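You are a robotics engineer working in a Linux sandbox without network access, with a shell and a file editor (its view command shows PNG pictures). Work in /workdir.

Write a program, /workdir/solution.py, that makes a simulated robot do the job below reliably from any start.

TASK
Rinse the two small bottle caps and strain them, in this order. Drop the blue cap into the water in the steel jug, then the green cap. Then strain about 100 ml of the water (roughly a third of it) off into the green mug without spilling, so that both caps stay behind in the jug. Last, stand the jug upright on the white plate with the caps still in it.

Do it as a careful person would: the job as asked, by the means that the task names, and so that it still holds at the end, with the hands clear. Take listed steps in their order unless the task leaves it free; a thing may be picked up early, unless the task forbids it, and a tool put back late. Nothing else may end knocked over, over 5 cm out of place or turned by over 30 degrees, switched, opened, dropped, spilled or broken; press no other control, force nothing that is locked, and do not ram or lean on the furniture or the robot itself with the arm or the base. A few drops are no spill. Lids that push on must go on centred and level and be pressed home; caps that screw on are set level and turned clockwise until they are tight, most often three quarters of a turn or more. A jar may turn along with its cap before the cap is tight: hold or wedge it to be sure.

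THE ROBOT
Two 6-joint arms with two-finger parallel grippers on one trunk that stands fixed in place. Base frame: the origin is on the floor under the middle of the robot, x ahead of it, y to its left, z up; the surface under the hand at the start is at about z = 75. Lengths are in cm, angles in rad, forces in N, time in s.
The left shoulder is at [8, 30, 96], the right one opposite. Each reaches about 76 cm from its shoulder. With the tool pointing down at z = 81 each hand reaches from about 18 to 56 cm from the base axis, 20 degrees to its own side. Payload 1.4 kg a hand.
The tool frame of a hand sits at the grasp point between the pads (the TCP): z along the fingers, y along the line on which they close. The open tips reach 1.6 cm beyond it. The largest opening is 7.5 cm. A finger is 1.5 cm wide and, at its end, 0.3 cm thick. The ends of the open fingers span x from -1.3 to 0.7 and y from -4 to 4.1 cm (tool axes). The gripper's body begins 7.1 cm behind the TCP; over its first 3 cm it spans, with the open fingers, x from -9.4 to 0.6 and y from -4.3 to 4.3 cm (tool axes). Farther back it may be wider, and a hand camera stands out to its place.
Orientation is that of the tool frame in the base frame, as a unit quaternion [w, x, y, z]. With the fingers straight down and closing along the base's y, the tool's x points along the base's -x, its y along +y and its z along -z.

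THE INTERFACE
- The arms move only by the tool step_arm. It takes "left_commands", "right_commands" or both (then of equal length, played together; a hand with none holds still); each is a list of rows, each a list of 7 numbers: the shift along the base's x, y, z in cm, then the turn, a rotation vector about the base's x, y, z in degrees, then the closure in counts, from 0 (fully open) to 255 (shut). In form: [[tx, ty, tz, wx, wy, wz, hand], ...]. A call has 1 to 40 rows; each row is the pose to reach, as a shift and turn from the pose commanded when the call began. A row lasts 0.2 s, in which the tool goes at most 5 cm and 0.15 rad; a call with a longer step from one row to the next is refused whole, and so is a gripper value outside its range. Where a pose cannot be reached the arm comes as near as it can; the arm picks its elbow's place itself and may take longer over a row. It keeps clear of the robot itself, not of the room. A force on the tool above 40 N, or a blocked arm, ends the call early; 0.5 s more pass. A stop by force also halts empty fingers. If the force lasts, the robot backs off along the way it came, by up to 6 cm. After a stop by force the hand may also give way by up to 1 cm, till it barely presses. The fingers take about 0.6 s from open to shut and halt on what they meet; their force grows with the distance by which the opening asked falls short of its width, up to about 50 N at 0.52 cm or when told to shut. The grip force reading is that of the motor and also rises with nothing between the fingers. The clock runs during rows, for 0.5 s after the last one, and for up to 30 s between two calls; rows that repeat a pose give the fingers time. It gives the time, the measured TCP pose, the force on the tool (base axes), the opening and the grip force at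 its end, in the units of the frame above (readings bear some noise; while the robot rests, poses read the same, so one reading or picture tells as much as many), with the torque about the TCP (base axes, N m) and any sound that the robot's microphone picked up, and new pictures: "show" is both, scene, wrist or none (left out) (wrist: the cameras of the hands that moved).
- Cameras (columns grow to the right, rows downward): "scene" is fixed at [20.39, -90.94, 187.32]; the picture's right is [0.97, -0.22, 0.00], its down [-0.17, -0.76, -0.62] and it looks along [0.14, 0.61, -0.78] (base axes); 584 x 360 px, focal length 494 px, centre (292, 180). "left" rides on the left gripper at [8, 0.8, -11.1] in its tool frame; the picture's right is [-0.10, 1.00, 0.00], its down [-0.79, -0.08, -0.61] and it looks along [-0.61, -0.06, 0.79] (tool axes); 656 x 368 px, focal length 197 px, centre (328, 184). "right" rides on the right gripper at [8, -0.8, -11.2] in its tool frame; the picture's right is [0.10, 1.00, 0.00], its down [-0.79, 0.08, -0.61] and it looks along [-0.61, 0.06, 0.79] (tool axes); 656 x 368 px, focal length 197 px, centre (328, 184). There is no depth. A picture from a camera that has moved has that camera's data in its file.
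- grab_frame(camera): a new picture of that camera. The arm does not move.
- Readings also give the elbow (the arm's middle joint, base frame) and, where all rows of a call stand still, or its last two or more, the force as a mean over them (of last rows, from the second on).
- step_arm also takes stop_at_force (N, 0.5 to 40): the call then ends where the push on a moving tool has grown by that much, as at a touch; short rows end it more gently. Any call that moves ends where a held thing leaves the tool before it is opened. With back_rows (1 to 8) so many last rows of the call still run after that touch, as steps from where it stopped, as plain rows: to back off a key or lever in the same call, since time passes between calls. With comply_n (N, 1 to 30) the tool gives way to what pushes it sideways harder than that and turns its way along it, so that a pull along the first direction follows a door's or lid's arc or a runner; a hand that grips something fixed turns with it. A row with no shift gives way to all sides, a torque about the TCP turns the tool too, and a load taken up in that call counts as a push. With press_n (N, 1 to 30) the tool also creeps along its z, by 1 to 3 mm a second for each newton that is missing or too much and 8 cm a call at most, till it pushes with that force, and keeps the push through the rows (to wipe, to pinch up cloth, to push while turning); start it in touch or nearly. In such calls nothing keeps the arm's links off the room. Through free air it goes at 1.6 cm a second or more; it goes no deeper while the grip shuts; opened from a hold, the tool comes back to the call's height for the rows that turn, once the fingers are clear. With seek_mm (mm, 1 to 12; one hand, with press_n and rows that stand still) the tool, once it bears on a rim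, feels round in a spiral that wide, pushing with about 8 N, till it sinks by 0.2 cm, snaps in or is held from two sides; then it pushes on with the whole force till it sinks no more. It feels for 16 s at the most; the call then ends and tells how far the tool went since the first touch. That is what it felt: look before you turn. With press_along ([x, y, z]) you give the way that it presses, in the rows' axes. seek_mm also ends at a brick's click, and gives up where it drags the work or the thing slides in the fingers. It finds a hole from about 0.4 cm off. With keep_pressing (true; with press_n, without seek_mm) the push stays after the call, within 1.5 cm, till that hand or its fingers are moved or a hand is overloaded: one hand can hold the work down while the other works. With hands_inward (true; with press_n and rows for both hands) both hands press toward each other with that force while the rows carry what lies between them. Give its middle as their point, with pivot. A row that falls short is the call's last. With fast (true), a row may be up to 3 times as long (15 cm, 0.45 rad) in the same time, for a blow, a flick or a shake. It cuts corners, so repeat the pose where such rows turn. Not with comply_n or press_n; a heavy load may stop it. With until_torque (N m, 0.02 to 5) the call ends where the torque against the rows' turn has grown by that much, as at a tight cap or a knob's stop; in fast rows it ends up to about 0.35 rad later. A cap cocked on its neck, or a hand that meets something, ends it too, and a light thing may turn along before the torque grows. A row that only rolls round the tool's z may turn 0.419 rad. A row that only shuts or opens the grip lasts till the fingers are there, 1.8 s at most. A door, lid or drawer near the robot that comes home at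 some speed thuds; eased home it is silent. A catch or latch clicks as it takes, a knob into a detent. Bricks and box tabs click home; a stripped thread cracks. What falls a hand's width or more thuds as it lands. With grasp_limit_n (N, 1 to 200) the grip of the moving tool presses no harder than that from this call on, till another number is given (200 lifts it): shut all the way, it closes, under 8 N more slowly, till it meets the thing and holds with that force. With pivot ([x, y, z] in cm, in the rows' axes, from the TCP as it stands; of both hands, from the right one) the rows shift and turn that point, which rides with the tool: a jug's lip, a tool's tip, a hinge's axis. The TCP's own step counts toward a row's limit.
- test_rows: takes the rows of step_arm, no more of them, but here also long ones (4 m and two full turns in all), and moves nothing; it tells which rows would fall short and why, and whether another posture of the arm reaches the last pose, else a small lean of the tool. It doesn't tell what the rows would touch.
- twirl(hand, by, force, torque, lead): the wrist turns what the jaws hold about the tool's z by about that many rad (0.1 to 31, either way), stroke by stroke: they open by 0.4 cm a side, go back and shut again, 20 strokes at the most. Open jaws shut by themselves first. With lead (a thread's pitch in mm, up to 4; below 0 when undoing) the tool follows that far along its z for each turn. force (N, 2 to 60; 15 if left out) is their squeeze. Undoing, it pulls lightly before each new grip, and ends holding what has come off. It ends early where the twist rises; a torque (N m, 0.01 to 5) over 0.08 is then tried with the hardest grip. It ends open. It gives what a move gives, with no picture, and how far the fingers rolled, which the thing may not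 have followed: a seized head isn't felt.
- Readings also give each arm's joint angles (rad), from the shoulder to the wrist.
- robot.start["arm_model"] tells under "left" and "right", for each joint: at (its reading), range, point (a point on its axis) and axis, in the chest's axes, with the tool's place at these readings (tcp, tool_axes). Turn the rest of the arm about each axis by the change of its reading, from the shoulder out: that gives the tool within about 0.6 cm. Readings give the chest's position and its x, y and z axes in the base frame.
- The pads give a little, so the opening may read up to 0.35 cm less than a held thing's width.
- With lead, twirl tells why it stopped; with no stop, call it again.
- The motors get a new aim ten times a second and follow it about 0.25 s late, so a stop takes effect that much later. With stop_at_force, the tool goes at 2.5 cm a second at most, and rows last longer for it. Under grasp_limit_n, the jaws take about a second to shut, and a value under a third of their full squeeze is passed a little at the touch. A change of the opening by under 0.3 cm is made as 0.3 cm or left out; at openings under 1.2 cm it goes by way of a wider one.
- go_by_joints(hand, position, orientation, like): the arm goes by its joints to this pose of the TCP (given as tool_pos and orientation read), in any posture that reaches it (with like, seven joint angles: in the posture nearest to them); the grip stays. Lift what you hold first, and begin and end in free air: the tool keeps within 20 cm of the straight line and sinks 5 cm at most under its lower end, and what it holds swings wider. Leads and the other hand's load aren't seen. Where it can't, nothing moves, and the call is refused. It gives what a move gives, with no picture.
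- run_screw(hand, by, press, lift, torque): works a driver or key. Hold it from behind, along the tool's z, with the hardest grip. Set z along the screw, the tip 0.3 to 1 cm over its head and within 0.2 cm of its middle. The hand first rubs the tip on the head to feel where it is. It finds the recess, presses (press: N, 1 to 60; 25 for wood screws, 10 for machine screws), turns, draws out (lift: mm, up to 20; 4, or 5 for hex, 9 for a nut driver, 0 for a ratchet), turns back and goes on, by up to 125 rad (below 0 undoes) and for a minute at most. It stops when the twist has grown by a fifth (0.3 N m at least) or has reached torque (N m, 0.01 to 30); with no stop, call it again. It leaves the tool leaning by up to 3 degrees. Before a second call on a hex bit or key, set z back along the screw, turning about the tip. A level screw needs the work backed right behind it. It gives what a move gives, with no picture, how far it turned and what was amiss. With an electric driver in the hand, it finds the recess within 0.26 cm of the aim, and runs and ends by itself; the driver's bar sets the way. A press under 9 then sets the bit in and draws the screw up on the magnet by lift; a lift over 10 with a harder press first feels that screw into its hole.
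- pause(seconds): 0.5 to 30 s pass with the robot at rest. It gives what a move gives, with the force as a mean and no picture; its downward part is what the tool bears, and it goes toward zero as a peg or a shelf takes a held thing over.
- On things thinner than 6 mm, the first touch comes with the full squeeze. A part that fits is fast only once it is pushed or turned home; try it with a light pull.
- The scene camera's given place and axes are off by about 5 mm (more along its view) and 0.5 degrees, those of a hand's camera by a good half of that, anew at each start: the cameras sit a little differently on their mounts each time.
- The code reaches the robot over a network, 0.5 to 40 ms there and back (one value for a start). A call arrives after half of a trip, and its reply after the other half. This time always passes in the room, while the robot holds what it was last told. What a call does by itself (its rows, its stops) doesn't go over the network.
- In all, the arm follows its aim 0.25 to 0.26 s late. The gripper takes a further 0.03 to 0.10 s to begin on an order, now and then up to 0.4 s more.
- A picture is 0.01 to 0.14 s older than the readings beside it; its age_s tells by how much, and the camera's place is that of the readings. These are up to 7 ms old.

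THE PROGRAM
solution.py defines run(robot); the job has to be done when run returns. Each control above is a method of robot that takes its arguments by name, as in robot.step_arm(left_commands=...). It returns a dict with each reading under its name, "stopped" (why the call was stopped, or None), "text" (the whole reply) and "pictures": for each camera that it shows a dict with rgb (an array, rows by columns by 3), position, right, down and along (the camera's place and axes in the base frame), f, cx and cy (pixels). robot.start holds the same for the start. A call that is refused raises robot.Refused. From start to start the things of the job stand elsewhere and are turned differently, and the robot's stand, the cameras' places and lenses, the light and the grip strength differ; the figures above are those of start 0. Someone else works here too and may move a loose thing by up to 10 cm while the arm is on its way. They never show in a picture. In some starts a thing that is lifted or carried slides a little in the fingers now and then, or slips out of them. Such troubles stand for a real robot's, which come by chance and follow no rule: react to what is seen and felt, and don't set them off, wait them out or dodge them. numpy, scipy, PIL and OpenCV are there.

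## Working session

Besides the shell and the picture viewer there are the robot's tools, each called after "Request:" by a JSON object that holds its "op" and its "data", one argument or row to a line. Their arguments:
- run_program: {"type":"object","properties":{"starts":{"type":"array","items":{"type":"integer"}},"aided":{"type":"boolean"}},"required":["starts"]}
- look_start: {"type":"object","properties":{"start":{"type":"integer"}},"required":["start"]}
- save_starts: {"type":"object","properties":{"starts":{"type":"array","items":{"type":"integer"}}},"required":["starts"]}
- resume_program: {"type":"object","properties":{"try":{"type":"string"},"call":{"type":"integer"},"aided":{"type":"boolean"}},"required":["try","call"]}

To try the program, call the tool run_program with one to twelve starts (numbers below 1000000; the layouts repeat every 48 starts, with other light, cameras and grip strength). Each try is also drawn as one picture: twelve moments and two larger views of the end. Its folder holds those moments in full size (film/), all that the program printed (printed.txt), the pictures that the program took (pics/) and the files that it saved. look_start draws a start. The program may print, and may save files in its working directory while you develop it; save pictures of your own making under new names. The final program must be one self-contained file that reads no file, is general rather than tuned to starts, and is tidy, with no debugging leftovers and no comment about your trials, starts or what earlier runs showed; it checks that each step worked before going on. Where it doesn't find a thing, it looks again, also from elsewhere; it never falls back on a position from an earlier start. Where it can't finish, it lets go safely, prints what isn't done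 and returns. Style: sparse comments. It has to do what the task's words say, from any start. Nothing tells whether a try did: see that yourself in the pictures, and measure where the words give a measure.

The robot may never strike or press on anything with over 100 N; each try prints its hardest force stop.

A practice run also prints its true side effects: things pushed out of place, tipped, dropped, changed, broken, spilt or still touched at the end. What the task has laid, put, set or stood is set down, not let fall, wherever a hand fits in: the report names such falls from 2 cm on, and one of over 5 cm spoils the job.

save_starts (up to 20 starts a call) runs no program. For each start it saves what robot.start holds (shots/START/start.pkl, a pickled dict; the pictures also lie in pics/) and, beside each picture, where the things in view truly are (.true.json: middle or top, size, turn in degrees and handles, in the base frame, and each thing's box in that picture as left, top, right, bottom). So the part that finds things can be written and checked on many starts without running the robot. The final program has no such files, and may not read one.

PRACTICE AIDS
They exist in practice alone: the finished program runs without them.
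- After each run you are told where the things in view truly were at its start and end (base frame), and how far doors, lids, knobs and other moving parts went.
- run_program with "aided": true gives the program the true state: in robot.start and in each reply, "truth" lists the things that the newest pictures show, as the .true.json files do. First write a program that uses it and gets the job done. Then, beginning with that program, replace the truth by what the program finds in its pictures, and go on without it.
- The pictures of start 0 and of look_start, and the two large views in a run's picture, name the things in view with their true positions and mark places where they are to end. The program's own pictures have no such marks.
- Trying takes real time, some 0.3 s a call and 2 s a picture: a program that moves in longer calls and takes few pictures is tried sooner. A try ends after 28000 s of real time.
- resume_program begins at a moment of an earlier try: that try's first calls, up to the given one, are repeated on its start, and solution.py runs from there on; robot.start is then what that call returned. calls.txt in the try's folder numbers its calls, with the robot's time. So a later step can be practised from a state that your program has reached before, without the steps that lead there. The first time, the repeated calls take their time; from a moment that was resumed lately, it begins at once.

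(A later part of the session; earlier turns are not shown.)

```bash
cd /workdir; cat dev/p4_arm.py dev/p5_cell.py
```

```text
# ---------------------------------------------------------------- arms

class Trouble(Exception):
    """A step that did not work."""


class Arm:
    """Moves in calibrated poses; joint angles are always those that the motors read."""
    WEIGHTS = np.array([45, 45, 35, 22, 17, 10])
    # How far the joints yield (rad per N m) to the arm's own weight and to a load.
    SAG = np.array([0, 0, 0, 0.006, 0.006, 0])
    GIVE = np.array([0.014, 0.014, 0.014, 0.1, 0.1, 0.1])

    def __init__(self, cell, name):
        self.cell, self.name, self.kin, self.cal = cell, name, cell.kinematics[name], cell.calibration
        self.side = 1 if name == "left" else -1
        self.friction = rad([0.2, 0.55, 0.28, 0.2, 0.3, 0.3])
        self.ways = np.zeros(6)
        self.closure = 0
        self.load, self.load_at = 0.0, np.zeros(3)
        self.command = self.kin.fk(self.q)
        # A call that ends with the tool some 8 cm from the command counts as blocked, though only a load holds it back.
        self.safe_lag = 6.7
        self.rest = tool_pose(self.polar(28, rad(-50), 100), self.side * rad(50), 0)
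        w, x, y, z = self.reading("orientation")
        tool = frame(Rotation.from_quat([x, y, z, w]).as_matrix(), self.reading("tool_pos"))
        self.given_mount = inverse(tool) @ View(cell.last["pictures"][name]).pose

    def reading(self, what):
        return self.cell.last[f"{self.name}_{what}"]

    @property
    def other(self):
        return self.cell.arms["right" if self.name == "left" else "left"]

    @property
    def q(self):
        return np.array(self.reading("joint angles"))[Kinematics.JOINTS]

    @property
    def width(self):
        return self.reading("gripper_width")

    @property
    def mount(self):
        return self.cal.mount(self.name, self.given_mount)

    @property
    def pose(self):
        return self.fk(self.q, self.ways)

    def torques(self, q):
        return self.kin.torques(q, self.load, self.load_at)

    def bias(self, q, ways=0):
        return self.cal.bias(self.name, self.torques(q), ways)

    def fk(self, q, ways=0):
        return self.cal.foot(self.name) @ self.kin.fk(q + self.bias(q, ways))

    def ik(self, T, ways=0):
        q = self.kin.ik(inverse(self.cal.foot(self.name)) @ T)
        return None if q is None else q - self.bias(q, ways)

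    def balls(self, q, width=None):
        balls = arm_balls(self.kin, q + self.bias(q), self.width if width is None else width)
        return np.column_stack([apply(self.cal.foot(self.name), balls[:, :3]), balls[:, 3]])

    def polar(self, radius, inward, z):
        return self.kin.base + heading(-self.side * inward) * radius + UP * z

    def distance(self, point):
        return np.linalg.norm((point - self.kin.base)[:2])

    def outward(self, point):
        return bearing(point - self.kin.base)

    def step(self, rows, **options):
        robot = self.cell.robot
        try:
            self.cell.last = robot.step_arm(**{self.name + "_commands": rows}, **options)
        except robot.Refused as refusal:
            raise Trouble(f"a move was refused: {refusal}")
        return self.cell.last["stopped"]

    def aim(self, q, ways, load, load_at=None):
        """The pose to command so that friction and weight leave the joints at q."""
        own = self.kin.torques(q)
        extra = self.kin.torques(q, load, self.load_at if load_at is None else load_at) - own
        return self.kin.fk(q + self.friction * ways + self.SAG * own - self.GIVE * extra)

    def excess_lag(self, q, command):
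        """By how much the true tool is too far from a command."""
        origin = self.fk(self.kin.at)[:3, 3] - self.kin.home[:3, 3]
        return max(np.linalg.norm(command + origin - self.fk(q)[:3, 3]) - self.safe_lag, 0)

    def send(self, aims):
        """Commands the steps from the first of these poses to the others, a row or more for each."""
        commands = [self.command]
        for T in aims[1:] + aims[-1:]:
            command = nudged(self.command, offset(aims[0], T), self.command[:3, 3])
            commands += between(commands[-1], self.kin.within_range(command), 4.8, 0.145)
        for part in np.array_split(commands[1:], (len(commands) - 2) // 40 + 1):
            rows = [offset(self.command, T) * np.repeat([1, 180 / np.pi], 3) for T in part]
            stopped = self.step([row.tolist() + [self.closure] for row in rows])
            self.command = part[-1]
            if stopped:
                self.command = self.aim(self.q, 0, 0.75 * self.load)
                self.safe_lag -= 0.6 * bool(self.load)
                raise Trouble(f"the {self.name} arm was stopped: {stopped}")
            if any("out of reach" in reading for reading in self.cell.last):
                self.command = self.aim(self.q, self.ways, self.load)
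                if gap(self.command, part[-1]) @ [1, 20] > 3:
                    raise Trouble(f"the {self.name} arm fell short")

    def follow(self, path, loads=None):
        """Goes through a list of joint angles, bearing these loads (kg) at them."""
        q, ways, load = self.q, self.ways, self.load
        aims = [self.aim(q, ways, load)]
        for goal, load in zip(path, [load] * len(path) if loads is None else loads):
            q, ways = goal, np.clip(ways + (goal - q) / 0.002, -1, 1)
            aims.append(self.aim(q, ways, load))
        if load and self.excess_lag(q, (self.command + aims[-1] - aims[0])[:3, 3]):
            # Friction is left to bear its share.
            ways = np.sign(self.torques(q))
            aims += [aims[-1], self.aim(q, ways, load)]
        # What a joint misses its goal by after turning back tells its friction, and best so in a short move.
        trust = 0.2 if loads is None and abs(q - self.q).max() < 0.06 else 0.06 * (not self.closure)
        reversal, self.ways, self.load = ways - self.ways, ways, load
        self.send(aims)
        self.friction = np.clip(self.friction + trust * reversal * np.clip(q - self.q, -0.012, 0.012), 0, 0.02)

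    def through(self, poses, loads=None):
        path, index = [self.q], []
        for i, T in enumerate(poses):
            q = self.ik(T, self.ways)
            if q is None or self.kin.margin(q) < -0.01:
                raise Trouble(f"the {self.name} arm cannot reach that far")
            rows = int(abs(q - path[-1]).max() / 0.15) + 1
            path += list(np.linspace(path[-1], q, rows + 1)[1:])
            index += [i] * rows
        self.follow(path[1:], None if loads is None else loads[index])

    def line(self, T, step=2.5, turn=0.1):
        self.through(between(self.pose, T, step, turn))

    def relax(self):
        """Takes back the command's lead, till the hand neither bears nor presses anything."""
        self.load = 0.0
        for _ in range(4):
            before = self.pose
            self.send([self.command] + between(self.command, self.aim(self.q, self.ways, 0.0), 0.5, 0.02))
            if gap(self.pose, before)[0] < 0.5:
                break

    def settle(self, T, tolerance=0.15):
        for _ in range(4):
            distance, angle = gap(self.pose, T)
            if distance < tolerance and angle < tolerance / 15:
                break
            self.line(T, 0.8, 0.04)

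    def slack(self, q, obstacles, keep, floor, width=None):
        """Above zero where the arm stays clear of things by keep, of the table by floor, and of its joint stops."""
        if q is None:
            return -9.0
        margin = 30 * (self.kin.margin(q) - 0.04)
        if margin < -1:
            return margin
        balls = self.balls(q, width)
        low = headroom(balls) - floor
        return min(obstacles.room(balls) - keep, margin, low if low < 0 else 3.0)

    def effort(self, poses, obstacles, width):
        """A cost for close work at these poses: it grows as the room shrinks, and is infinite where there is none."""
        least = 3.0
        for T in poses:
            least = min(least, self.slack(self.ik(T), obstacles, 0.8, 0.0, width))
            if least < 0:
                return np.inf
        return (3 - least) ** 2

    def travel(self, T, keep=4.0):
        """Goes to a pose by a free path."""
        obstacles = self.cell.obstacles(self)
        start, goal = self.q, self.ik(T)

        def slack(q):
            return self.slack(q, obstacles, keep, keep)

        def detour(dice):
            return (start + (goal - start) * dice.uniform() + dice.normal(size=6) * [0.25, 0.3, 0.3, 0.4, 0.3, 0.3]
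                    + [0, -0.2, -0.1, -0.1, 0, 0])

        corners = goal is not None and route(start, goal, self.WEIGHTS, slack, detour)
        if not corners:
            raise Trouble(f"no free path for the {self.name} arm")
        path = []
        for a, b in zip(corners, corners[1:]):
            rows = max(abs(b - a)[[0, 4, 5]].sum() + abs((b - a)[1:4].sum()), abs(b - a) @ self.WEIGHTS / 35) / 0.12
            path += list(np.linspace(a, b, int(rows) + 2)[1:])
        self.follow(path)
        self.command = self.aim(self.q, self.ways, self.load)

    def rise(self, height):
        """Goes straight up till the tool is that far above the table."""
        T = self.pose
        if T[2, 3] < TABLE + height:
            self.line(shifted(T, UP * min(TABLE + height - T[2, 3], 13)))

    def park(self):
        if gap(self.pose, self.rest)[0] > 4:
            self.travel(self.rest)

    def jaws(self, width, force=200):
        self.closure = int(round(255 * np.clip(1 - width / 7.5, 0, 1)))
        self.step([[0] * 6 + [self.closure]] * 3, grasp_limit_n=force)

    def look(self, learn=False):
        """A hand picture; with learn, the table in it also refines the calibration."""
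        view = View(self.cell.robot.grab_frame(camera=self.name)["pictures"][self.name])
        tool = self.pose
        view.pose = tool @ self.mount
        view.hide(self.other.balls(self.other.q))
        for hull in hand_hulls(self.width):
            view.free &= 1 - view.outline(apply(tool, hull), 5)
        if learn:
            bare = view.without(self.cell.things)
            found = self.cal.map.locate(bare, tool[:3, 3], self.cal.doubt(self.name))
            if found:
                self.cal.add(self.name, (self.q, self.torques(self.q), self.ways), self.given_mount, bare.pose, *found)
                self.cal.fit()
                view.pose = self.pose @ self.mount
        return view

    def vantage(self, target, distance, slant):
        """A tool pose from which the camera sees the target, with the slant of its view in a range; or None."""
        dice, obstacles = np.random.default_rng(len(self.cell.visits)), self.cell.obstacles(self)
        hand, here, options = inverse(self.mount), self.q, []
        for _ in range(2500):
            tilt, farther = dice.uniform(*slant), dice.uniform(1, 1.6)
            back = heading(dice.uniform(-np.pi, np.pi)) * np.sin(tilt) + UP * np.cos(tilt)
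            ray = unit([dice.uniform(-0.8, 0.8), dice.uniform(-0.52, -0.42), 1])
            R = rot(back * dice.uniform(-np.pi, np.pi)) @ rot(unit(np.cross(ray, -back)) * np.arccos(-ray @ back))
            eye = target + back * distance * farther
            T = frame(R, eye) @ hand
            q = self.ik(T)
            margin = 0 if q is None else self.kin.margin(q)
            if margin > 0.12:
                stale = sum(np.linalg.norm(eye - old) < 8 for old in self.cell.visits)
                cost = np.linalg.norm((q - here) * self.WEIGHTS) + 60 * abs(ray[0]) + 100 * farther + 60 * stale
                options.append((cost + 400 * max(0.22 - margin, 0), q, eye, T))
        aimed_at = [name for name, T in self.cell.things.items() if np.linalg.norm((T[:3, 3] - target)[:2]) < 4]
        screens = self.cell.obstacles(self, aimed_at)
        for _, q, eye, T in sorted(options, key=lambda option: option[0]):
            sight = np.column_stack([np.linspace(eye, target, 12)[:-2], np.linspace(0, 1.5, 10)])
            if self.slack(q, obstacles, 3.5, 8) > 0 and screens.room(sight) > 0:
                return T
        return None


# ---------------------------------------------------------------- the workplace

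class Cell:
    """The robot, its calibration and what is known about the things on the table."""
    # Radius, inward angle, height, azimuth from the radius and lean of the poses that calibrate an arm.
    ROUND = [(42, -5, 94, 80, 25), (44, 30, 94, -90, -15), (48, 10, 99, -30, 25), (48, 40, 94, 70, 25),
             (44, 50, 96, 100, -15), (34, 15, 94, 100, -15), (34, 30, 94, -10, 25), (34, 5, 94, -100, -15)]
    SWEEP = [(40, 0), (58, 25), (58, -22), (36, -30), (36, 30), (66, 0), (26, 0), (52, 45), (52, -45)]
    SURE = {"blue": 0.35, "green": 0.35, "mug": 0.2, "plate": 0.5, "jug": 0.5}
    # The table's near edge may face any of these ways.
    EDGE = np.array([heading(a) for a in rad(np.arange(-40, 41, 10))])
    HEIGHT = {"blue": 1, "green": 1, "mug": 6, "plate": 1, "jug": 9}

    def __init__(self, robot):
        self.robot, self.last = robot, robot.start
        chest = np.array(robot.start["chest position"])
        self.kinematics = {name: Kinematics(robot.start["arm_model"][name], chest) for name in ("left", "right")}
        self.calibration = Calibration(self.kinematics)
        self.arms = {name: Arm(self, name) for name in self.kinematics}
        self.uncalibrated = [(arm, stop) for arm in self.arms.values() for stop in self.ROUND]
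        self.things = {}
        self.visits = []
        self.votes = np.zeros(len(EAR_HEADINGS))
        self.brink = np.full(len(self.EDGE), np.inf)

    def place(self, name):
        return self.things[name][:3, 3]

    def note(self, name, T, views):
        if name == "mug":
            # From some sides the mug hides its handle, so the pictures of it are pooled.
            stayed = name in self.things and gap(T, self.things[name])[0] < 3
            self.votes = self.votes * (0.7 if stayed else 0.05) + sum(ear_votes(view, T) for view in views)
            T = standing(T[:3, 3], EAR_HEADINGS[np.argmax(self.votes)])
        self.things[name] = T
        self.brink = np.minimum(self.brink, self.EDGE @ T[:3, 3] - min(COLUMNS[name][0][1], 6))

    def supports(self, point, radius):
        """Whether the table is sure to be under a disc, judged by where things have stood."""
        return (self.EDGE @ point - radius > self.brink).all()

    def obstacles(self, arm, skip=(), alone=False):
        """What is in an arm's way; alone counts on the other arm being parked."""
        things = {name: T for name, T in self.things.items() if name not in skip}
        other = arm.other
        return Obstacles(things, other.balls(other.ik(other.rest) if alone else other.q))

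    def scene(self):
        view = View(self.robot.grab_frame(camera="scene")["pictures"]["scene"])
        if self.calibration.scene is not None:
            view.pose = self.calibration.scene.pose
        for arm in self.arms.values():
            view.hide(arm.balls(arm.q))
        return view

    def calibrate(self):
        if self.calibration.scene is None:
            for arm in self.arms.values():
                arm.rise(24.5)
            self.clear()
            scene = self.scene()
            scene.rgb = (scene.rgb + self.scene().rgb) / 2
            self.calibration.begin(scene)
            for name in EDGES:
                self.spot(name, [scene])
        while self.uncalibrated:
            arm, (radius, inward, z, azimuth, lean) = self.uncalibrated.pop(0)
            arm.other.park()
            arm.travel(tool_pose(arm.polar(radius, rad(inward), z), -arm.side * rad(inward + azimuth), rad(lean)))
            arm.look(learn=True)
        self.clear()
        scene = self.scene()
        for name in list(self.things):
            self.spot(name, [scene])

    def survey(self):
        self.calibrate()
        for name in ("jug", "mug", "plate"):
            self.study(name)
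        self.clear()
        scene = self.scene()
        for name in CAP_SIZE:
            self.things.pop(name, None)
            self.spot(name, [scene])

    def clear(self):
        for arm in self.arms.values():
            arm.rise(14)
            arm.park()

    def nearest(self, point):
        return min(self.arms.values(), key=lambda arm: arm.distance(point))

    def unobstructed(self, name, views):
        """The pictures with what other tall things cover masked."""
        tall = {other: T for other, T in self.things.items() if other != name and other in ("jug", "mug")}
        return [view.without(tall) for view in views]

    def spot(self, name, views, anywhere=False):
        """Notes where the pictures show a thing; False if they do not."""
        views = self.unobstructed(name, views)
        known = name in self.things
        T, score = find(views, name, self.place(name) if known else None)
        if score < self.SURE[name] and known and anywhere:
            T, score = find(views, name)
        if score > self.SURE[name]:
            self.note(name, T, views)
        return score > self.SURE[name]

    def moved(self, name, views):
        """Whether the pictures show that a thing has left its place. Its new place is noted if they show that too."""
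        views, before, sure = self.unobstructed(name, views), self.things[name], self.SURE[name]
        near, credit, hidden = find_near(views, name, before)
        if credit > sure and gap(near, before)[0] > 1.2:
            self.note(name, near, views)
        credit += 1.2 * sure * hidden
        T, score = find(views, name, before[:3, 3])
        if score > max(sure, credit + 0.15) and gap(T, before)[0] > 1.2:
            self.note(name, T, views)
        return self.things[name] is not before or credit < 0.6 * sure

    def glance(self, skip=(), busy=None):
        """Keeps track of things, and tells whether any has been moved."""
        scene, changed = self.scene(), False
        for name, before in list(self.things.items()):
            if name not in skip and self.moved(name, [scene]):
                if self.things[name] is before and name not in CAP_SIZE:
                    self.study(name, busy)
                changed |= gap(self.things[name], before)[0] > 1.2
        return changed

    def peek(self, arm, target, distance=20.0, slant=(20, 40)):
        """A picture of a point from a place that has not been tried in vain, or None."""
        T = arm.vantage(target, distance, rad(slant))
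        if T is None:
            return None
        arm.travel(T)
        view = arm.look(learn=True)
        self.visits.append(view.eye)
        return view

    def study(self, name, busy=None, slant=(20, 40)):
        """Takes a close look at a thing with a hand that is not busy, and searches the table if need be."""
        self.visits = []
        hints = 2 * (name in self.things)
        sweep = list(self.SWEEP)
        for _ in range(16):
            if not hints and not sweep:
                break
            target = self.place(name) + UP * self.HEIGHT[name] if hints else np.array([*sweep.pop(0), TABLE + 4])
            arm = busy.other if busy else self.nearest(target)
            if not busy:
                arm.other.park()
            view = self.peek(arm, target, 20.0 if hints else 28.0, slant) or self.peek(arm, target, 28.0, (0, 55))
            if view and self.spot(name, [view], anywhere=True):
                if np.linalg.norm((self.place(name) - target)[:2]) < 5:
                    return view
                hints = 1
            elif hints == 2 and self.spot(name, [self.scene()], anywhere=True) or hints:
                hints -= 1
        raise Trouble(f"cannot find the {name}")
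```

```bash
cd /workdir; cat dev/p6_caps.py dev/p8_run.py; cat dev/x10.py dev/x9.py dev/mk.sh
```

```text
# ---------------------------------------------------------------- the caps

def cheapest(options, complaint):
    """The option whose first item, its cost, is least."""
    best = min(options, key=lambda option: option[0], default=[np.inf])
    if not np.isfinite(best[0]):
        raise Trouble(complaint)
    return best


class Cap:
    OPENING, FORCE = 5.5, 14

    def __init__(self, cell, name):
        self.cell, self.name = cell, name
        self.diameter = 2 * CAP_SIZE[name][0]
        self.arm = self.picked_at = None
        self.doubtful = self.dropped = False

    def held(self):
        return self.arm is not None and self.arm.closure == 255 and self.arm.width > 0.8

    def drop_options(self, arm):
        """Tool poses with the fingertips just inside the jug's mouth."""
        mouth = self.cell.place("jug") + UP * (JUG_HEIGHT - 0.3)
        obstacles = self.cell.obstacles(arm, ("jug", self.name), alone=True)
        for lean in rad([5, 20, 35, 45]):
            T = tips_at(mouth, arm.outward(mouth), lean)
            yield 3 * lean + arm.effort([T, shifted(T, UP * 6)], obstacles, 4.0), T

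    def grasp_options(self):
        centre = self.cell.place(self.name)
        on_plate = np.linalg.norm(centre - self.cell.place("plate"))
        skip = [self.name] + ["plate"] * int(on_plate < PLATE_RADIUS)
        if "plate" in skip:
            centre = centre + UP * np.interp(on_plate, [4.5, PLATE_RADIUS - 1.5], [PLATE_FLOOR, PLATE_HEIGHT])
        for arm in self.cell.arms.values():
            onward = min(cost for cost, _ in self.drop_options(arm)) + arm.distance(centre) / 10
            obstacles = self.cell.obstacles(arm, skip, alone=True)
            for lean in rad([0, 15, 30, 45]):
                for turn in rad(np.arange(-120, 121, 15)):
                    # A leaning finger meets the cap with the lower corner of its tip.
                    azimuth = arm.outward(centre) + turn
                    T = tips_at(centre + UP * 0.25 + (UP + heading(azimuth)) * 0.75 * np.sin(lean), azimuth, lean)
                    way = [shifted(T, UP * z) for z in (0.2, 4, 8, 13)]
                    cost = onward + 5 * lean + abs(turn) + arm.effort(way, obstacles, self.OPENING)
                    yield cost, arm, T, 13 - 6 * lean

    def pick(self):
        cell, name = self.cell, self.name
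        _, arm, T, hover = cheapest(self.grasp_options(), f"no room to grasp the {name} cap")
        self.arm = arm
        planned = cell.place(name)
        arm.other.park()
        arm.jaws(self.OPENING)
        arm.travel(shifted(T, UP * hover))
        if cell.glance([name], arm):
            raise Trouble(f"things around the {name} cap are not where they were")
        arm.other.park()
        for height in (3.0, 0.0):
            if not cell.spot(name, [arm.look(learn=True)]) or np.linalg.norm(cell.place(name) - planned) > 1.5:
                raise Trouble(f"the {name} cap is not where it was")
            self.picked_at = shifted(T, cell.place(name) - planned)
            arm.line(shifted(self.picked_at, UP * height), 1.0 + height / 2)
        arm.settle(self.picked_at)
        arm.jaws(0, self.FORCE)
        if not 0.8 < arm.width < self.diameter + 0.5:
            arm.jaws(self.OPENING)
            raise Trouble(f"missed the {name} cap")
        arm.line(shifted(self.picked_at, UP * 13), 2.0)

    def drop(self):
        cell, arm = self.cell, self.arm
        cell.glance([self.name], arm)
        arm.other.park()
        _, T = cheapest(self.drop_options(arm), "the jug is out of reach")
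        planned = cell.things["jug"]
        arm.travel(shifted(T, UP * 6))
        J, score, _ = find_near([arm.look()], "jug", planned)
        if score < cell.SURE["jug"] or gap(J, planned)[0] > 1.2:
            if not cell.spot("jug", [cell.scene()]):
                cell.study("jug", busy=arm)
                arm.other.park()
            J = cell.things["jug"]
            if gap(J, planned)[0] > 1.5:
                raise Trouble("the jug is not where it was")
        goal = shifted(T, J[:3, 3] - planned[:3, 3])
        for height in (1.8, 0.0):
            arm.line(shifted(goal, UP * height), 1.2)
            arm.settle(shifted(goal, UP * height), 0.25)
        if not self.held():
            raise Trouble(f"lost the {self.name} cap")
        arm.jaws(arm.width + 1.0)
        self.dropped = True
        arm.line(shifted(goal, UP * 6))
        arm.jaws(7.5)

    def look_inside(self):
        """How plainly the cap shows in the jug, and the pictures taken for it."""
        cell, plainness, views = self.cell, 0, []
        for slant in ((0, 7), (5, 14)):
            if plainness < 2:
                views.append(cell.study("jug", slant=slant))
                plainness = max(plainness, shows_inside(views[-1], cell.things["jug"], self.name))
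        return plainness, views

    def in_jug(self):
        """A cap that was let go inside the jug also counts if it is hidden there and shows nowhere else."""
        plainness, views = self.look_inside()
        return plainness > 2 or not any(self.cell.spot(self.name, [view], True) for view in views + [self.cell.scene()])

    def search(self):
        """Finds a cap that is not where it was. Gives False if it has slipped into the jug."""
        cell = self.cell
        seen = cell.spot(self.name, [cell.scene()], anywhere=True)
        plainness = 0 if seen or self.picked_at is None else self.look_inside()[0]
        try:
            return plainness < 2 and bool(cell.study(self.name))
        except Trouble:
            if plainness < 1:
                raise
            return False

    def rinse(self):
        cell, name = self.cell, self.name
        if not self.dropped and not self.held():
            cell.glance()
            if (self.doubtful or name not in cell.things) and not self.search():
                return cell.things.pop(name)
            self.pick()
        if not self.dropped:
            self.drop()
        self.dropped = self.in_jug()
        if not self.dropped:
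            raise Trouble(f"the {name} cap is not in the jug")
        cell.things.pop(name)

    def recover(self):
        self.doubtful = True
        if self.arm:
            self.arm.rise(16)
            if not self.held():
                self.arm.jaws(7.5)

    def let_go(self):
        if self.held():
            self.arm.travel(shifted(self.picked_at, UP * 13))
            self.arm.line(shifted(self.picked_at, UP * 0.2), 1.5)
            self.arm.jaws(self.OPENING)
        self.recover()


# ---------------------------------------------------------------- the job

def persist(step, recover, tries):
    """Repeats a step till it works. Gives the last trouble if it never does."""
    for _ in range(tries):
        try:
            step()
            return None
        except Trouble as trouble:
            last = trouble
            print(f"trouble: {trouble}")
        try:
            recover()
        except Trouble as trouble:
            print(f"trouble: {trouble}")
    return last


def work(cell, first=0):
    blue, green, jug = Cap(cell, "blue"), Cap(cell, "green"), Jug(cell)
    steps = [("find the jug, the mug and the plate", cell.survey, cell.clear, cell.clear),
             ("drop the blue cap into the jug", blue.rinse, blue.recover, blue.let_go),
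             ("drop the green cap into the jug", green.rinse, green.recover, green.let_go),
             ("strain 100 ml into the mug", jug.strain, jug.recover, jug.let_go),
             ("stand the jug on the plate", jug.serve, jug.recover, jug.let_go)]
    for i, (_, step, recover, let_go) in list(enumerate(steps))[first:]:
        trouble = persist(step, recover, 9)
        if trouble:
            persist(let_go, recover, 2)
            print(f"gave up ({trouble}); not done: " + ", ".join(what for what, *_ in steps[i:]))
            return
    persist(cell.clear, lambda: None, 2)
    print("done")


def run(robot):
    work(Cell(robot))


def run(robot):
    _note(robot.start)
    cell = Cell(Spy(robot))
    survey, strain = cell.survey, Jug.strain
    def first():
        survey()
        dump(cell, "s1", brink=cell.brink)
    cell.survey = first
    def second(self):
        if "s2" not in SEEN:
            SEEN["s2"] = 1
            dump(cell, "s2", brink=cell.brink)
        strain(self)
    Jug.strain = second
    try:
        work(cell)
        dump(cell, "s9", brink=cell.brink)
    finally:
        save()


def run(robot):
    cell = restore(robot, "/workdir/runs/021_start31/s2.pkl")
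    try:
        work(cell, 3)
    finally:
        save()
#!/bin/sh
cd /workdir; cat dev/p[0-9]_*.py dev/xdev.py "$@" > solution.py; python3 -c "import ast;ast.parse(open('solution.py').read())"
```

```bash
cd /workdir; cat dev/p7_jug.py
```

```text
# ---------------------------------------------------------------- the jug

# The tool's pose and the way back from it in the jug's frame, the opening to come in with and the range that it reads
# when shut, and a cost.
Grip = namedtuple("Grip", "on_handle pose back opening widths cost")
# Only a pinch on the handle's edges can pour. A pinch on the rim turns the jug when its handle cannot be reached.
HANDLE_GRIPS = [Grip(True, tool_pose([x, 0, z], np.pi, rad(lean)), np.array([4, 0, 3]), 5.5, (0.9, 1.8), cost)
                for lean, x, z, cost in ((65, 5.6, 5.9, 0.5), (55, 5.65, 5.8, 0), (45, 5.75, 5.9, 1))]
RIM_GRIPS = [Grip(False, tips_at(heading(at) * (JUG_MOUTH - 0.1) + heading(at + along) * (1.5 * lean - 0.5) + UP * 8.4,
                                 at + along, lean), UP * 4.5, 2.4, (0.1, 1.6), 3 + 8 * abs(lean - 0.25))
             for at in rad([-110, -85, -60, 60, 85, 110]) for along in rad([-90, 90]) for lean in rad([5, 20, 35])]

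Pour = namedtuple("Pour", "azimuth skew rise")


def pour_pose(mug, pour, tilt):
    """The jug tilted toward the azimuth, its spout turned aside by skew; the lip nears the mug as it tilts."""
    toward = heading(pour.azimuth)
    J = frame(rot(np.cross(UP, toward) * tilt) @ rot(UP * (pour.azimuth + np.pi + pour.skew)), np.zeros(3))
    lip = apply(J, (JUG_LIP + heading(np.pi - pour.skew) * JUG_MOUTH + UP * JUG_HEIGHT) / 2)
    short = np.interp(tilt, rad([0, 15, 38]), [8 + 2 * pour.rise, 6.5 + 2 * pour.rise, 1.6])
    height = np.interp(tilt, rad([0, 38, 62]), [14.5, 14.6 + pour.rise, 12.7 + pour.rise / 2])
    return shifted(J, mug - toward * short + UP * height - lip)


class Jug:
    LIFT, REGRIPS = 3.5, 4
    # Millilitres. Only too little can be put right, so the first pour assumes a well filled jug.
    WANTED, LEAST, FULLEST = 100.0, 86.0, 338.0

    def __init__(self, cell):
        self.cell = cell
        self.arm = self.grip = self.as_taken = self.camera = None
        self.pinch = self.droop = self.zero = self.skew = 0.0
        self.firm, self.regrips, self.handle_grips = True, 0, HANDLE_GRIPS
        self.water, self.poured, self.measured = self.FULLEST, 0.0, True

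    # ------------------------------------------------------------ choosing grips

    def skin_room(self, J, obstacles):
        return obstacles.room(np.column_stack([apply(J, JUG_SKIN), np.full(len(JUG_SKIN), 0.5)]))

    @property
    def weight(self):
        return JUG_KG + 0.3 - self.poured / 1000

    def burden(self, arm, J, tool):
        """A cost for holding the jug where its weight makes the arm lag too far."""
        q = arm.ik(J @ tool)
        command = arm.aim(q, np.sign(arm.kin.torques(q)), self.weight, apply(inverse(tool), UP * 4))
        return 15 * arm.excess_lag(q, command[:3, 3]) ** 2

    def grip_cost(self, arm, grip, J, obstacles):
        T, lifted = J @ grip.pose, shifted(J, UP * self.LIFT)
        back = J @ shifted(grip.pose, grip.back)
        cost = arm.effort([T, back, lifted @ grip.pose, shifted(back, UP * 5)], obstacles, grip.opening)
        return cost + self.burden(arm, lifted, grip.pose) if np.isfinite(cost) else cost

    def pour_options(self, arm, tool):
        mug = self.cell.place("mug")
        obstacles = self.cell.obstacles(arm, ("jug",), alone=True)
        least = np.inf
        # Skew lengthens the reach, but it drips and changes how much stays behind, so later pours keep to it.
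        for skew in sorted(rad(np.arange(-40, 41, 4)), key=lambda skew: abs(abs(skew) - self.skew)):
            for rise, turn in grid([0, 1.5], rad(np.arange(-100, 101, 10))):
                pour = Pour(arm.outward(mug) + turn, skew, rise)
                cost = 85 * (abs(skew) - self.skew) ** 2 + rise
                if cost < least:
                    poses = [pour_pose(mug, pour, tilt) for tilt in rad([67, 0, 38, 15, 27, 52])]
                    cost += arm.effort([J @ tool for J in poses], obstacles, 1.5)
                    cost += cost < least and self.burden(arm, poses[1], tool)
                    if cost < least and min(self.skin_room(J, obstacles) for J in poses) > 0.7:
                        least = cost
                        yield cost, pour

    def plate_options(self, arm, tool):
        plate = self.cell.place("plate")
        obstacles = self.cell.obstacles(arm, ("jug", "plate"), alone=True)
        grip = HANDLE_GRIPS[0]._replace(pose=tool)
        for short in (0.0, 1.5):
            for turn in rad(np.arange(-75, 76, 15)):
                out = arm.outward(plate)
                J = standing(plate - heading(out) * short, out + np.pi + turn, PLATE_FLOOR)
                if self.skin_room(J, obstacles) > 1:
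                    yield self.grip_cost(arm, grip, J, obstacles) + abs(turn) + 4 * short, J

    def resting_places(self):
        """Free spots on the table with every heading of the jug."""
        obstacles = self.cell.obstacles(self.cell.arms["left"], ("jug",), alone=True)
        poses = (standing((x, y), yaw) for x, y, yaw in
                 grid(np.arange(32, 61, 4), np.arange(-24, 29, 4), rad(np.arange(0, 360, 20))))
        return [J for J in poses if self.cell.supports(J[:3, 3], JUG_FOOT) and self.skin_room(J, obstacles) > 3]

    def plan(self, options):
        """The first grip on the way to one for which there are options, and where it has to leave the jug, if at all."""
        cell, J = self.cell, self.cell.things["jug"]
        obstacles = {arm: cell.obstacles(arm, ("jug",), alone=True) for arm in cell.arms.values()}

        def use(arm, tool):
            return min((cost for cost, _ in options(arm, tool)), default=np.inf)

        goals = [(grip.cost + use(arm, grip.pose), arm, grip) for arm in obstacles for grip in self.handle_grips]
        goals = sorted((goal for goal in goals if np.isfinite(goal[0])), key=lambda goal: goal[0])[:3]
        if self.arm:
            starts = [(0.0, self.arm, self.grip)]
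            plans = [(use(self.arm, self.in_hand), self.arm, self.grip, None)] * self.grip.on_handle
        else:
            starts = [(grip.cost + self.grip_cost(arm, grip, J, obstacles[arm]), arm, grip)
                      for arm in obstacles for grip in self.handle_grips + RIM_GRIPS]
            starts = sorted((start for start in starts if np.isfinite(start[0])), key=lambda start: start[0])[:8]
            plans = [(cost + self.grip_cost(arm, grip, J, obstacles[arm]), arm, grip, None)
                     for cost, arm, grip in goals]
        least = min((plan[0] for plan in plans), default=np.inf)
        regrip = 4.0
        if goals and starts and least > starts[0][0] + goals[0][0] + regrip:
            for P in sorted(self.resting_places(), key=lambda P: gap(P, J) @ [1, 6]):
                way = regrip + gap(P, J) @ [1, 6] / 15
                if starts[0][0] + goals[0][0] + way > least:
                    break
                onward = min(cost + self.grip_cost(arm, grip, P, obstacles[arm]) for cost, arm, grip in goals)
                for cost, arm, grip in starts:
                    if cost + way + onward < least:
                        cost += way + onward + self.grip_cost(arm, grip, P, obstacles[arm])
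                        plans.append((cost, arm, grip, P))
                        least = min(least, cost)
        return cheapest(plans, "no way to hold the jug for this")[1:]

    # ------------------------------------------------------------ handling

    @property
    def in_hand(self):
        """The tool's pose in the jug's frame."""
        return inverse(drooped(self.droop)) @ self.as_taken

    def held(self):
        return self.arm is not None and self.grip.widths[0] < self.arm.width < self.grip.widths[1]

    def sighted(self, view):
        """The droop that the holding hand's picture shows, or NaN."""
        view = copy.copy(view)
        view.pose = self.camera
        return jug_droop(view, self.zero + self.droop) - self.zero

    def judge(self, looks_firm):
        """A wider opening is a sure sign that the handle has slid; pictures are believed only so often."""
        if self.arm.width > self.pinch + 0.1:
            self.firm = False
        elif self.firm and not looks_firm and self.regrips < self.REGRIPS:
            self.firm, self.regrips = False, self.regrips + 1

    def update(self):
        """Notes where the held jug is, by the holding hand's picture of how it hangs. Gives that picture."""
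        if not self.held():
            raise Trouble("the jug is not in the fingers")
        view = self.arm.look()
        if self.grip.on_handle:
            slide = self.sighted(view) - self.droop
            if rad(1.2) < abs(slide) < rad(7):
                self.droop += slide
            self.judge(abs(slide) < rad(7) and self.droop < rad(10))
        self.cell.things["jug"] = self.arm.pose @ inverse(self.in_hand)
        return view

    def check(self):
        """Like update, but insists on a firm grip."""
        view = self.update()
        if not self.firm:
            raise Trouble("the jug has slid in the fingers")
        return view

    def take(self, arm, grip):
        cell = self.cell
        J = cell.things["jug"]
        T, back = J @ grip.pose, J @ shifted(grip.pose, grip.back)
        arm.other.park()
        arm.jaws(grip.opening)
        arm.travel(shifted(back, UP * 5))
        arm.line(back, 1.5)
        arm.settle(back, 0.3)
        if cell.moved("jug", [cell.scene()] + [arm.look()] * (not grip.on_handle)):
            arm.line(shifted(back, UP * 5))
            raise Trouble("the jug is not where it was")
        arm.line(T, 0.8)
        arm.settle(T, 0.2)
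        self.arm, self.grip, self.droop, self.zero, self.firm = arm, grip, 0.0, 0.0, True
        self.as_taken = inverse(J) @ arm.pose
        self.camera = self.as_taken @ arm.mount
        try:
            if gap(arm.pose, T)[0] > 0.8:
                raise Trouble("something is in the way of the hand")
            arm.jaws(0)
            if not self.held():
                raise Trouble("missed the jug")
            self.pinch, arm.load_at = arm.width, apply(inverse(grip.pose), UP * 4)
            heights = np.r_[np.linspace(0.1, 0.8, 8), np.linspace(1.1, self.LIFT, 5)]
            arm.through([shifted(T, UP * z) for z in heights], self.weight * np.minimum(heights / 0.8, 1))
        except Trouble:
            self.release()
            raise
        arm.settle(shifted(T, UP * self.LIFT), 0.3)
        if grip.on_handle:
            first = self.sighted(arm.look())
            self.zero = np.nan_to_num(first)
            self.judge(first < rad(2.3 + self.regrips))
            if not self.firm:
                self.handle_grips = [g._replace(cost=g.cost + (g is grip)) for g in self.handle_grips]
                self.land(shifted(T, UP * 5 * self.zero), J)
                raise Trouble("the jug slid as it was lifted")

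    def carry(self, goal):
        """Takes the jug, upright and low, to a pose above the table."""
        arm = self.arm
        obstacles = self.cell.obstacles(arm, ("jug",))
        weights = np.array([50, 1, 1, 12])

        def coordinates(J):
            out = arm.outward(J[:3, 3])
            return np.array([out, arm.distance(J[:3, 3]), J[2, 3] - TABLE, bearing(J[:3, 0]) - out])

        def pose(x):
            return standing(arm.kin.base + heading(x[0]) * x[1], x[0] + x[3], x[2])

        def slack(x):
            room = self.skin_room(pose(x), obstacles) - 0.7
            return room if room < -1 else min(room, arm.slack(arm.ik(pose(x) @ self.in_hand), obstacles, 1.2, 1.0))

        look = self.check if self.firm else self.update
        look()
        if gap(self.cell.things["jug"], goal) @ [1, 15] < 0.8:
            return
        start, end = coordinates(self.cell.things["jug"]), coordinates(goal)
        facing = bearing(self.in_hand[:3, 1]) - np.pi / 2
        start[3], end[3] = wrap(start[3] + facing) - facing, wrap(end[3] + facing) - facing

        def detour(dice):
            via = start + (end - start) * dice.uniform() + dice.normal(size=4) * [0.2, 8, 0, 0.4]
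            return np.r_[via[:2], dice.choice([self.LIFT, self.LIFT, 8, 12]), via[3]]

        corners = route(start, end, weights, slack, detour)
        if not corners:
            raise Trouble("no free path for the jug")
        way = [pose(x) for a, b in zip(corners, corners[1:])
               for x in np.linspace(a, b, int(np.linalg.norm((b - a) * weights) / 1.3) + 2)[1:]]
        stops = [i for i in range(9, len(way) - 3, 9) if not self.burden(arm, way[i - 1], self.in_hand)]
        *stretches, last = np.split(np.array(way), stops)
        for stretch in stretches:
            arm.through(stretch @ self.in_hand)
            look()
        arm.through(last @ self.in_hand)
        arm.settle(goal @ self.in_hand, 0.3)
        self.update()

    def set_down(self, J):
        """Stands the jug at J, toe first if it droops so far that the hand would touch the table."""
        hand = hand_balls(self.arm.width)
        for lean in rad(np.arange(0, 25, 2)):
            T = J @ turned(self.in_hand, [0, -lean, 0], np.array([-JUG_FOOT, 0, 0]))
            if headroom(np.column_stack([apply(T, hand[:, :3]), hand[:, 3]])) > 0.4:
                break
        self.land(T, J)

    def land(self, T, J):
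        """Eases the tool down to T, lets the jug's weight rest at J and leaves it."""
        arm = self.arm
        down = between(arm.pose, T, 0.3, 0.02)
        self.cell.things["jug"] = J
        try:
            arm.through(down + [T] * 10, arm.load * np.r_[np.ones(len(down)), np.linspace(1, 0, 10)])
        finally:
            self.release()

    def release(self):
        arm, grip = self.arm, self.grip
        arm.relax()
        self.arm = None
        arm.jaws(grip.opening)
        back = self.cell.things["jug"] @ shifted(grip.pose, grip.back)
        arm.through(between(arm.pose, back, 1.0, 0.1) + between(back, shifted(back, UP * 5), 2.0, 0.1))
        arm.jaws(7.5)

    def beneath(self):
        J = self.cell.things["jug"]
        return standing(J[:3, 3], bearing(J[:3, 0]))

    def put_down(self):
        """Stands the jug at the nearest free place. One that has slid hangs lower, and stays where it is if it can."""
        cell, arm = self.cell, self.arm
        self.update()
        arm.other.park()
        here, obstacles = self.beneath(), cell.obstacles(arm, ("jug",))
        lift = self.LIFT
        if not self.firm:
            if (self.skin_room(here, obstacles) > 0.5 and cell.supports(here[:3, 3], JUG_FOOT)
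                    and np.isfinite(self.grip_cost(arm, self.grip, here, obstacles))):
                return self.set_down(here)
            arm.line(shifted(arm.pose, UP * 2.5), 0.5)
            lift += 2.5
        for P in sorted(self.resting_places(), key=lambda P: gap(P, here) @ [1, 10]):
            if self.grip_cost(arm, self.grip, P, obstacles) < 5:
                self.carry(shifted(P, UP * lift))
                return self.set_down(P)
        raise Trouble("no free place for the jug")

    def hold_for(self, options):
        """Gets the jug into a grip for which there are options, by way of the table if need be."""
        cell = self.cell
        if self.arm and not self.firm:
            self.put_down()
        for _ in range(4):
            cell.glance(["jug"], self.arm)
            if not self.arm:
                cell.study("jug", slant=(0, 15))
            arm, grip, rest = self.plan(options)
            arm.other.park()
            if not self.arm:
                self.take(arm, grip)
            if rest is None:
                return
            self.carry(shifted(rest, UP * self.LIFT))
            cell.glance(["jug"], arm)
            if self.skin_room(rest, cell.obstacles(arm, ("jug",))) > 1:
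                self.set_down(rest)
        raise Trouble("no grip on the jug will do")

    # ------------------------------------------------------------ water

    def gauge(self, arm):
        """The millilitres in the mug as this hand sees them from several sides, or None."""
        cell, curves, water = self.cell, [], None
        cell.visits = []
        for _ in range(4):
            view = cell.peek(arm, cell.place("mug") + UP * 8, 20.0, (22, 38))
            if view is None:
                break
            if not cell.moved("mug", [view]):
                views = cell.unobstructed("mug", [view])
                curves.append(blue_steps(views[0], find_near(views, "mug", cell.things["mug"])[0]))
                water = mug_water(curves)
                if water is not None and len(curves) > 1:
                    break
        return water

    def measure(self):
        """Looks into the mug, with the jug put down if the free hand cannot."""
        cell = self.cell
        water = self.arm and self.gauge(self.arm.other)
        if water is None:
            if self.arm:
                self.put_down()
            cell.study("mug")
            water = self.gauge(cell.nearest(cell.place("mug")))
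        if water is None or water == 0 and self.water < 200:
            raise Trouble("cannot see the water in the mug")
        self.poured, self.measured, self.water = water, True, min(self.water, self.FULLEST - water)

    def tip(self, pour, keep):
        """Tilts the jug over the mug till it can hold only that much, and rights it again."""
        cell, arm, mug = self.cell, self.arm, self.cell.place("mug")
        tilts = rad(np.arange(72, 37, -1))
        holds = [water_kept(pour_pose(mug, pour, tilt)) for tilt in tilts]
        dry, nearly, last = np.interp([self.water + 55, keep + 28, keep], holds, tilts)

        def tilt():
            return np.arccos(min((arm.pose @ inverse(self.in_hand))[2, 2], 1))

        def sweep(goal, step):
            angles = np.linspace(tilt(), goal, int(abs(goal - tilt()) / rad(step)) + 2)[1:]
            poses = [pour_pose(mug, pour, angle) @ self.in_hand for angle in angles]
            arm.through(poses)
            return poses[-1]

        deepest, kept = arm.pose, self.water
        try:
            sweep(dry - rad(6), 2.2)
            self.check()
            arm.settle(sweep(dry, 1.5))
            if cell.moved("mug", [self.check(), cell.scene()]):
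                raise Trouble("the mug is not where it was")
            self.measured, self.skew = False, abs(pour.skew)
            sweep(nearly, 0.7)
            self.check()
            if tilt() < last:
                arm.settle(sweep(last, 0.7), 0.12)
                cell.last = cell.robot.pause(seconds=2.5)
                self.check()
                deepest, kept = arm.pose, water_kept(cell.things["jug"])
        finally:
            if self.held():
                sweep(max(tilt() - rad(12), 0), 1.5)
                sweep(min(tilt(), rad(20)), 2.2)
                self.update()
                arm.settle(sweep(0, 2.2), 0.3)
        self.update()
        self.water = min(self.water, max(kept, water_kept(deepest @ inverse(self.in_hand))))

    def strain(self):
        cell = self.cell
        for _ in range(6):
            if not self.measured:
                self.measure()
            if self.poured > self.LEAST:
                return print(f"about {self.poured:.0f} ml are in the mug")
            if not self.arm:
                cell.study("mug")
            self.hold_for(self.pour_options)
            _, pour = cheapest(self.pour_options(self.arm, self.in_hand), "the mug is out of reach")
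            self.carry(pour_pose(cell.place("mug"), pour, 0))
            if not cell.moved("mug", [self.check(), cell.scene()]):
                # A mug that seems empty after a pour may hold a little.
                unseen = 40 * (self.water < self.FULLEST and not self.poured)
                share = 0.84 if self.poured else 0.95
                self.tip(pour, self.water - share * (self.WANTED - self.poured - unseen))
        raise Trouble("too little water came out")

    def serve(self):
        cell = self.cell
        for _ in range(4):
            if not self.arm and self.near_plate() and self.on_plate():
                return
            self.hold_for(self.plate_options)
            _, J = cheapest(self.plate_options(self.arm, self.in_hand), "the plate is out of reach")
            self.carry(shifted(J, UP * self.LIFT))
            if not cell.moved("plate", [cell.scene()]):
                self.set_down(J)
        raise Trouble("the jug does not stand on the plate")

    def near_plate(self):
        return np.linalg.norm((self.cell.place("jug") - self.cell.place("plate"))[:2]) < 3.5

    def on_plate(self):
        cell = self.cell
        cell.clear()
        views = [cell.scene()]
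        if not cell.spot("jug", views):
            views.append(cell.study("jug", slant=(0, 12)))
        cell.moved("plate", views)
        return self.near_plate()

    def recover(self):
        if self.held():
            self.put_down()
        self.let_go()

    def let_go(self):
        if self.held():
            self.set_down(self.beneath())
        elif self.arm:
            self.release()
        self.cell.clear()
```

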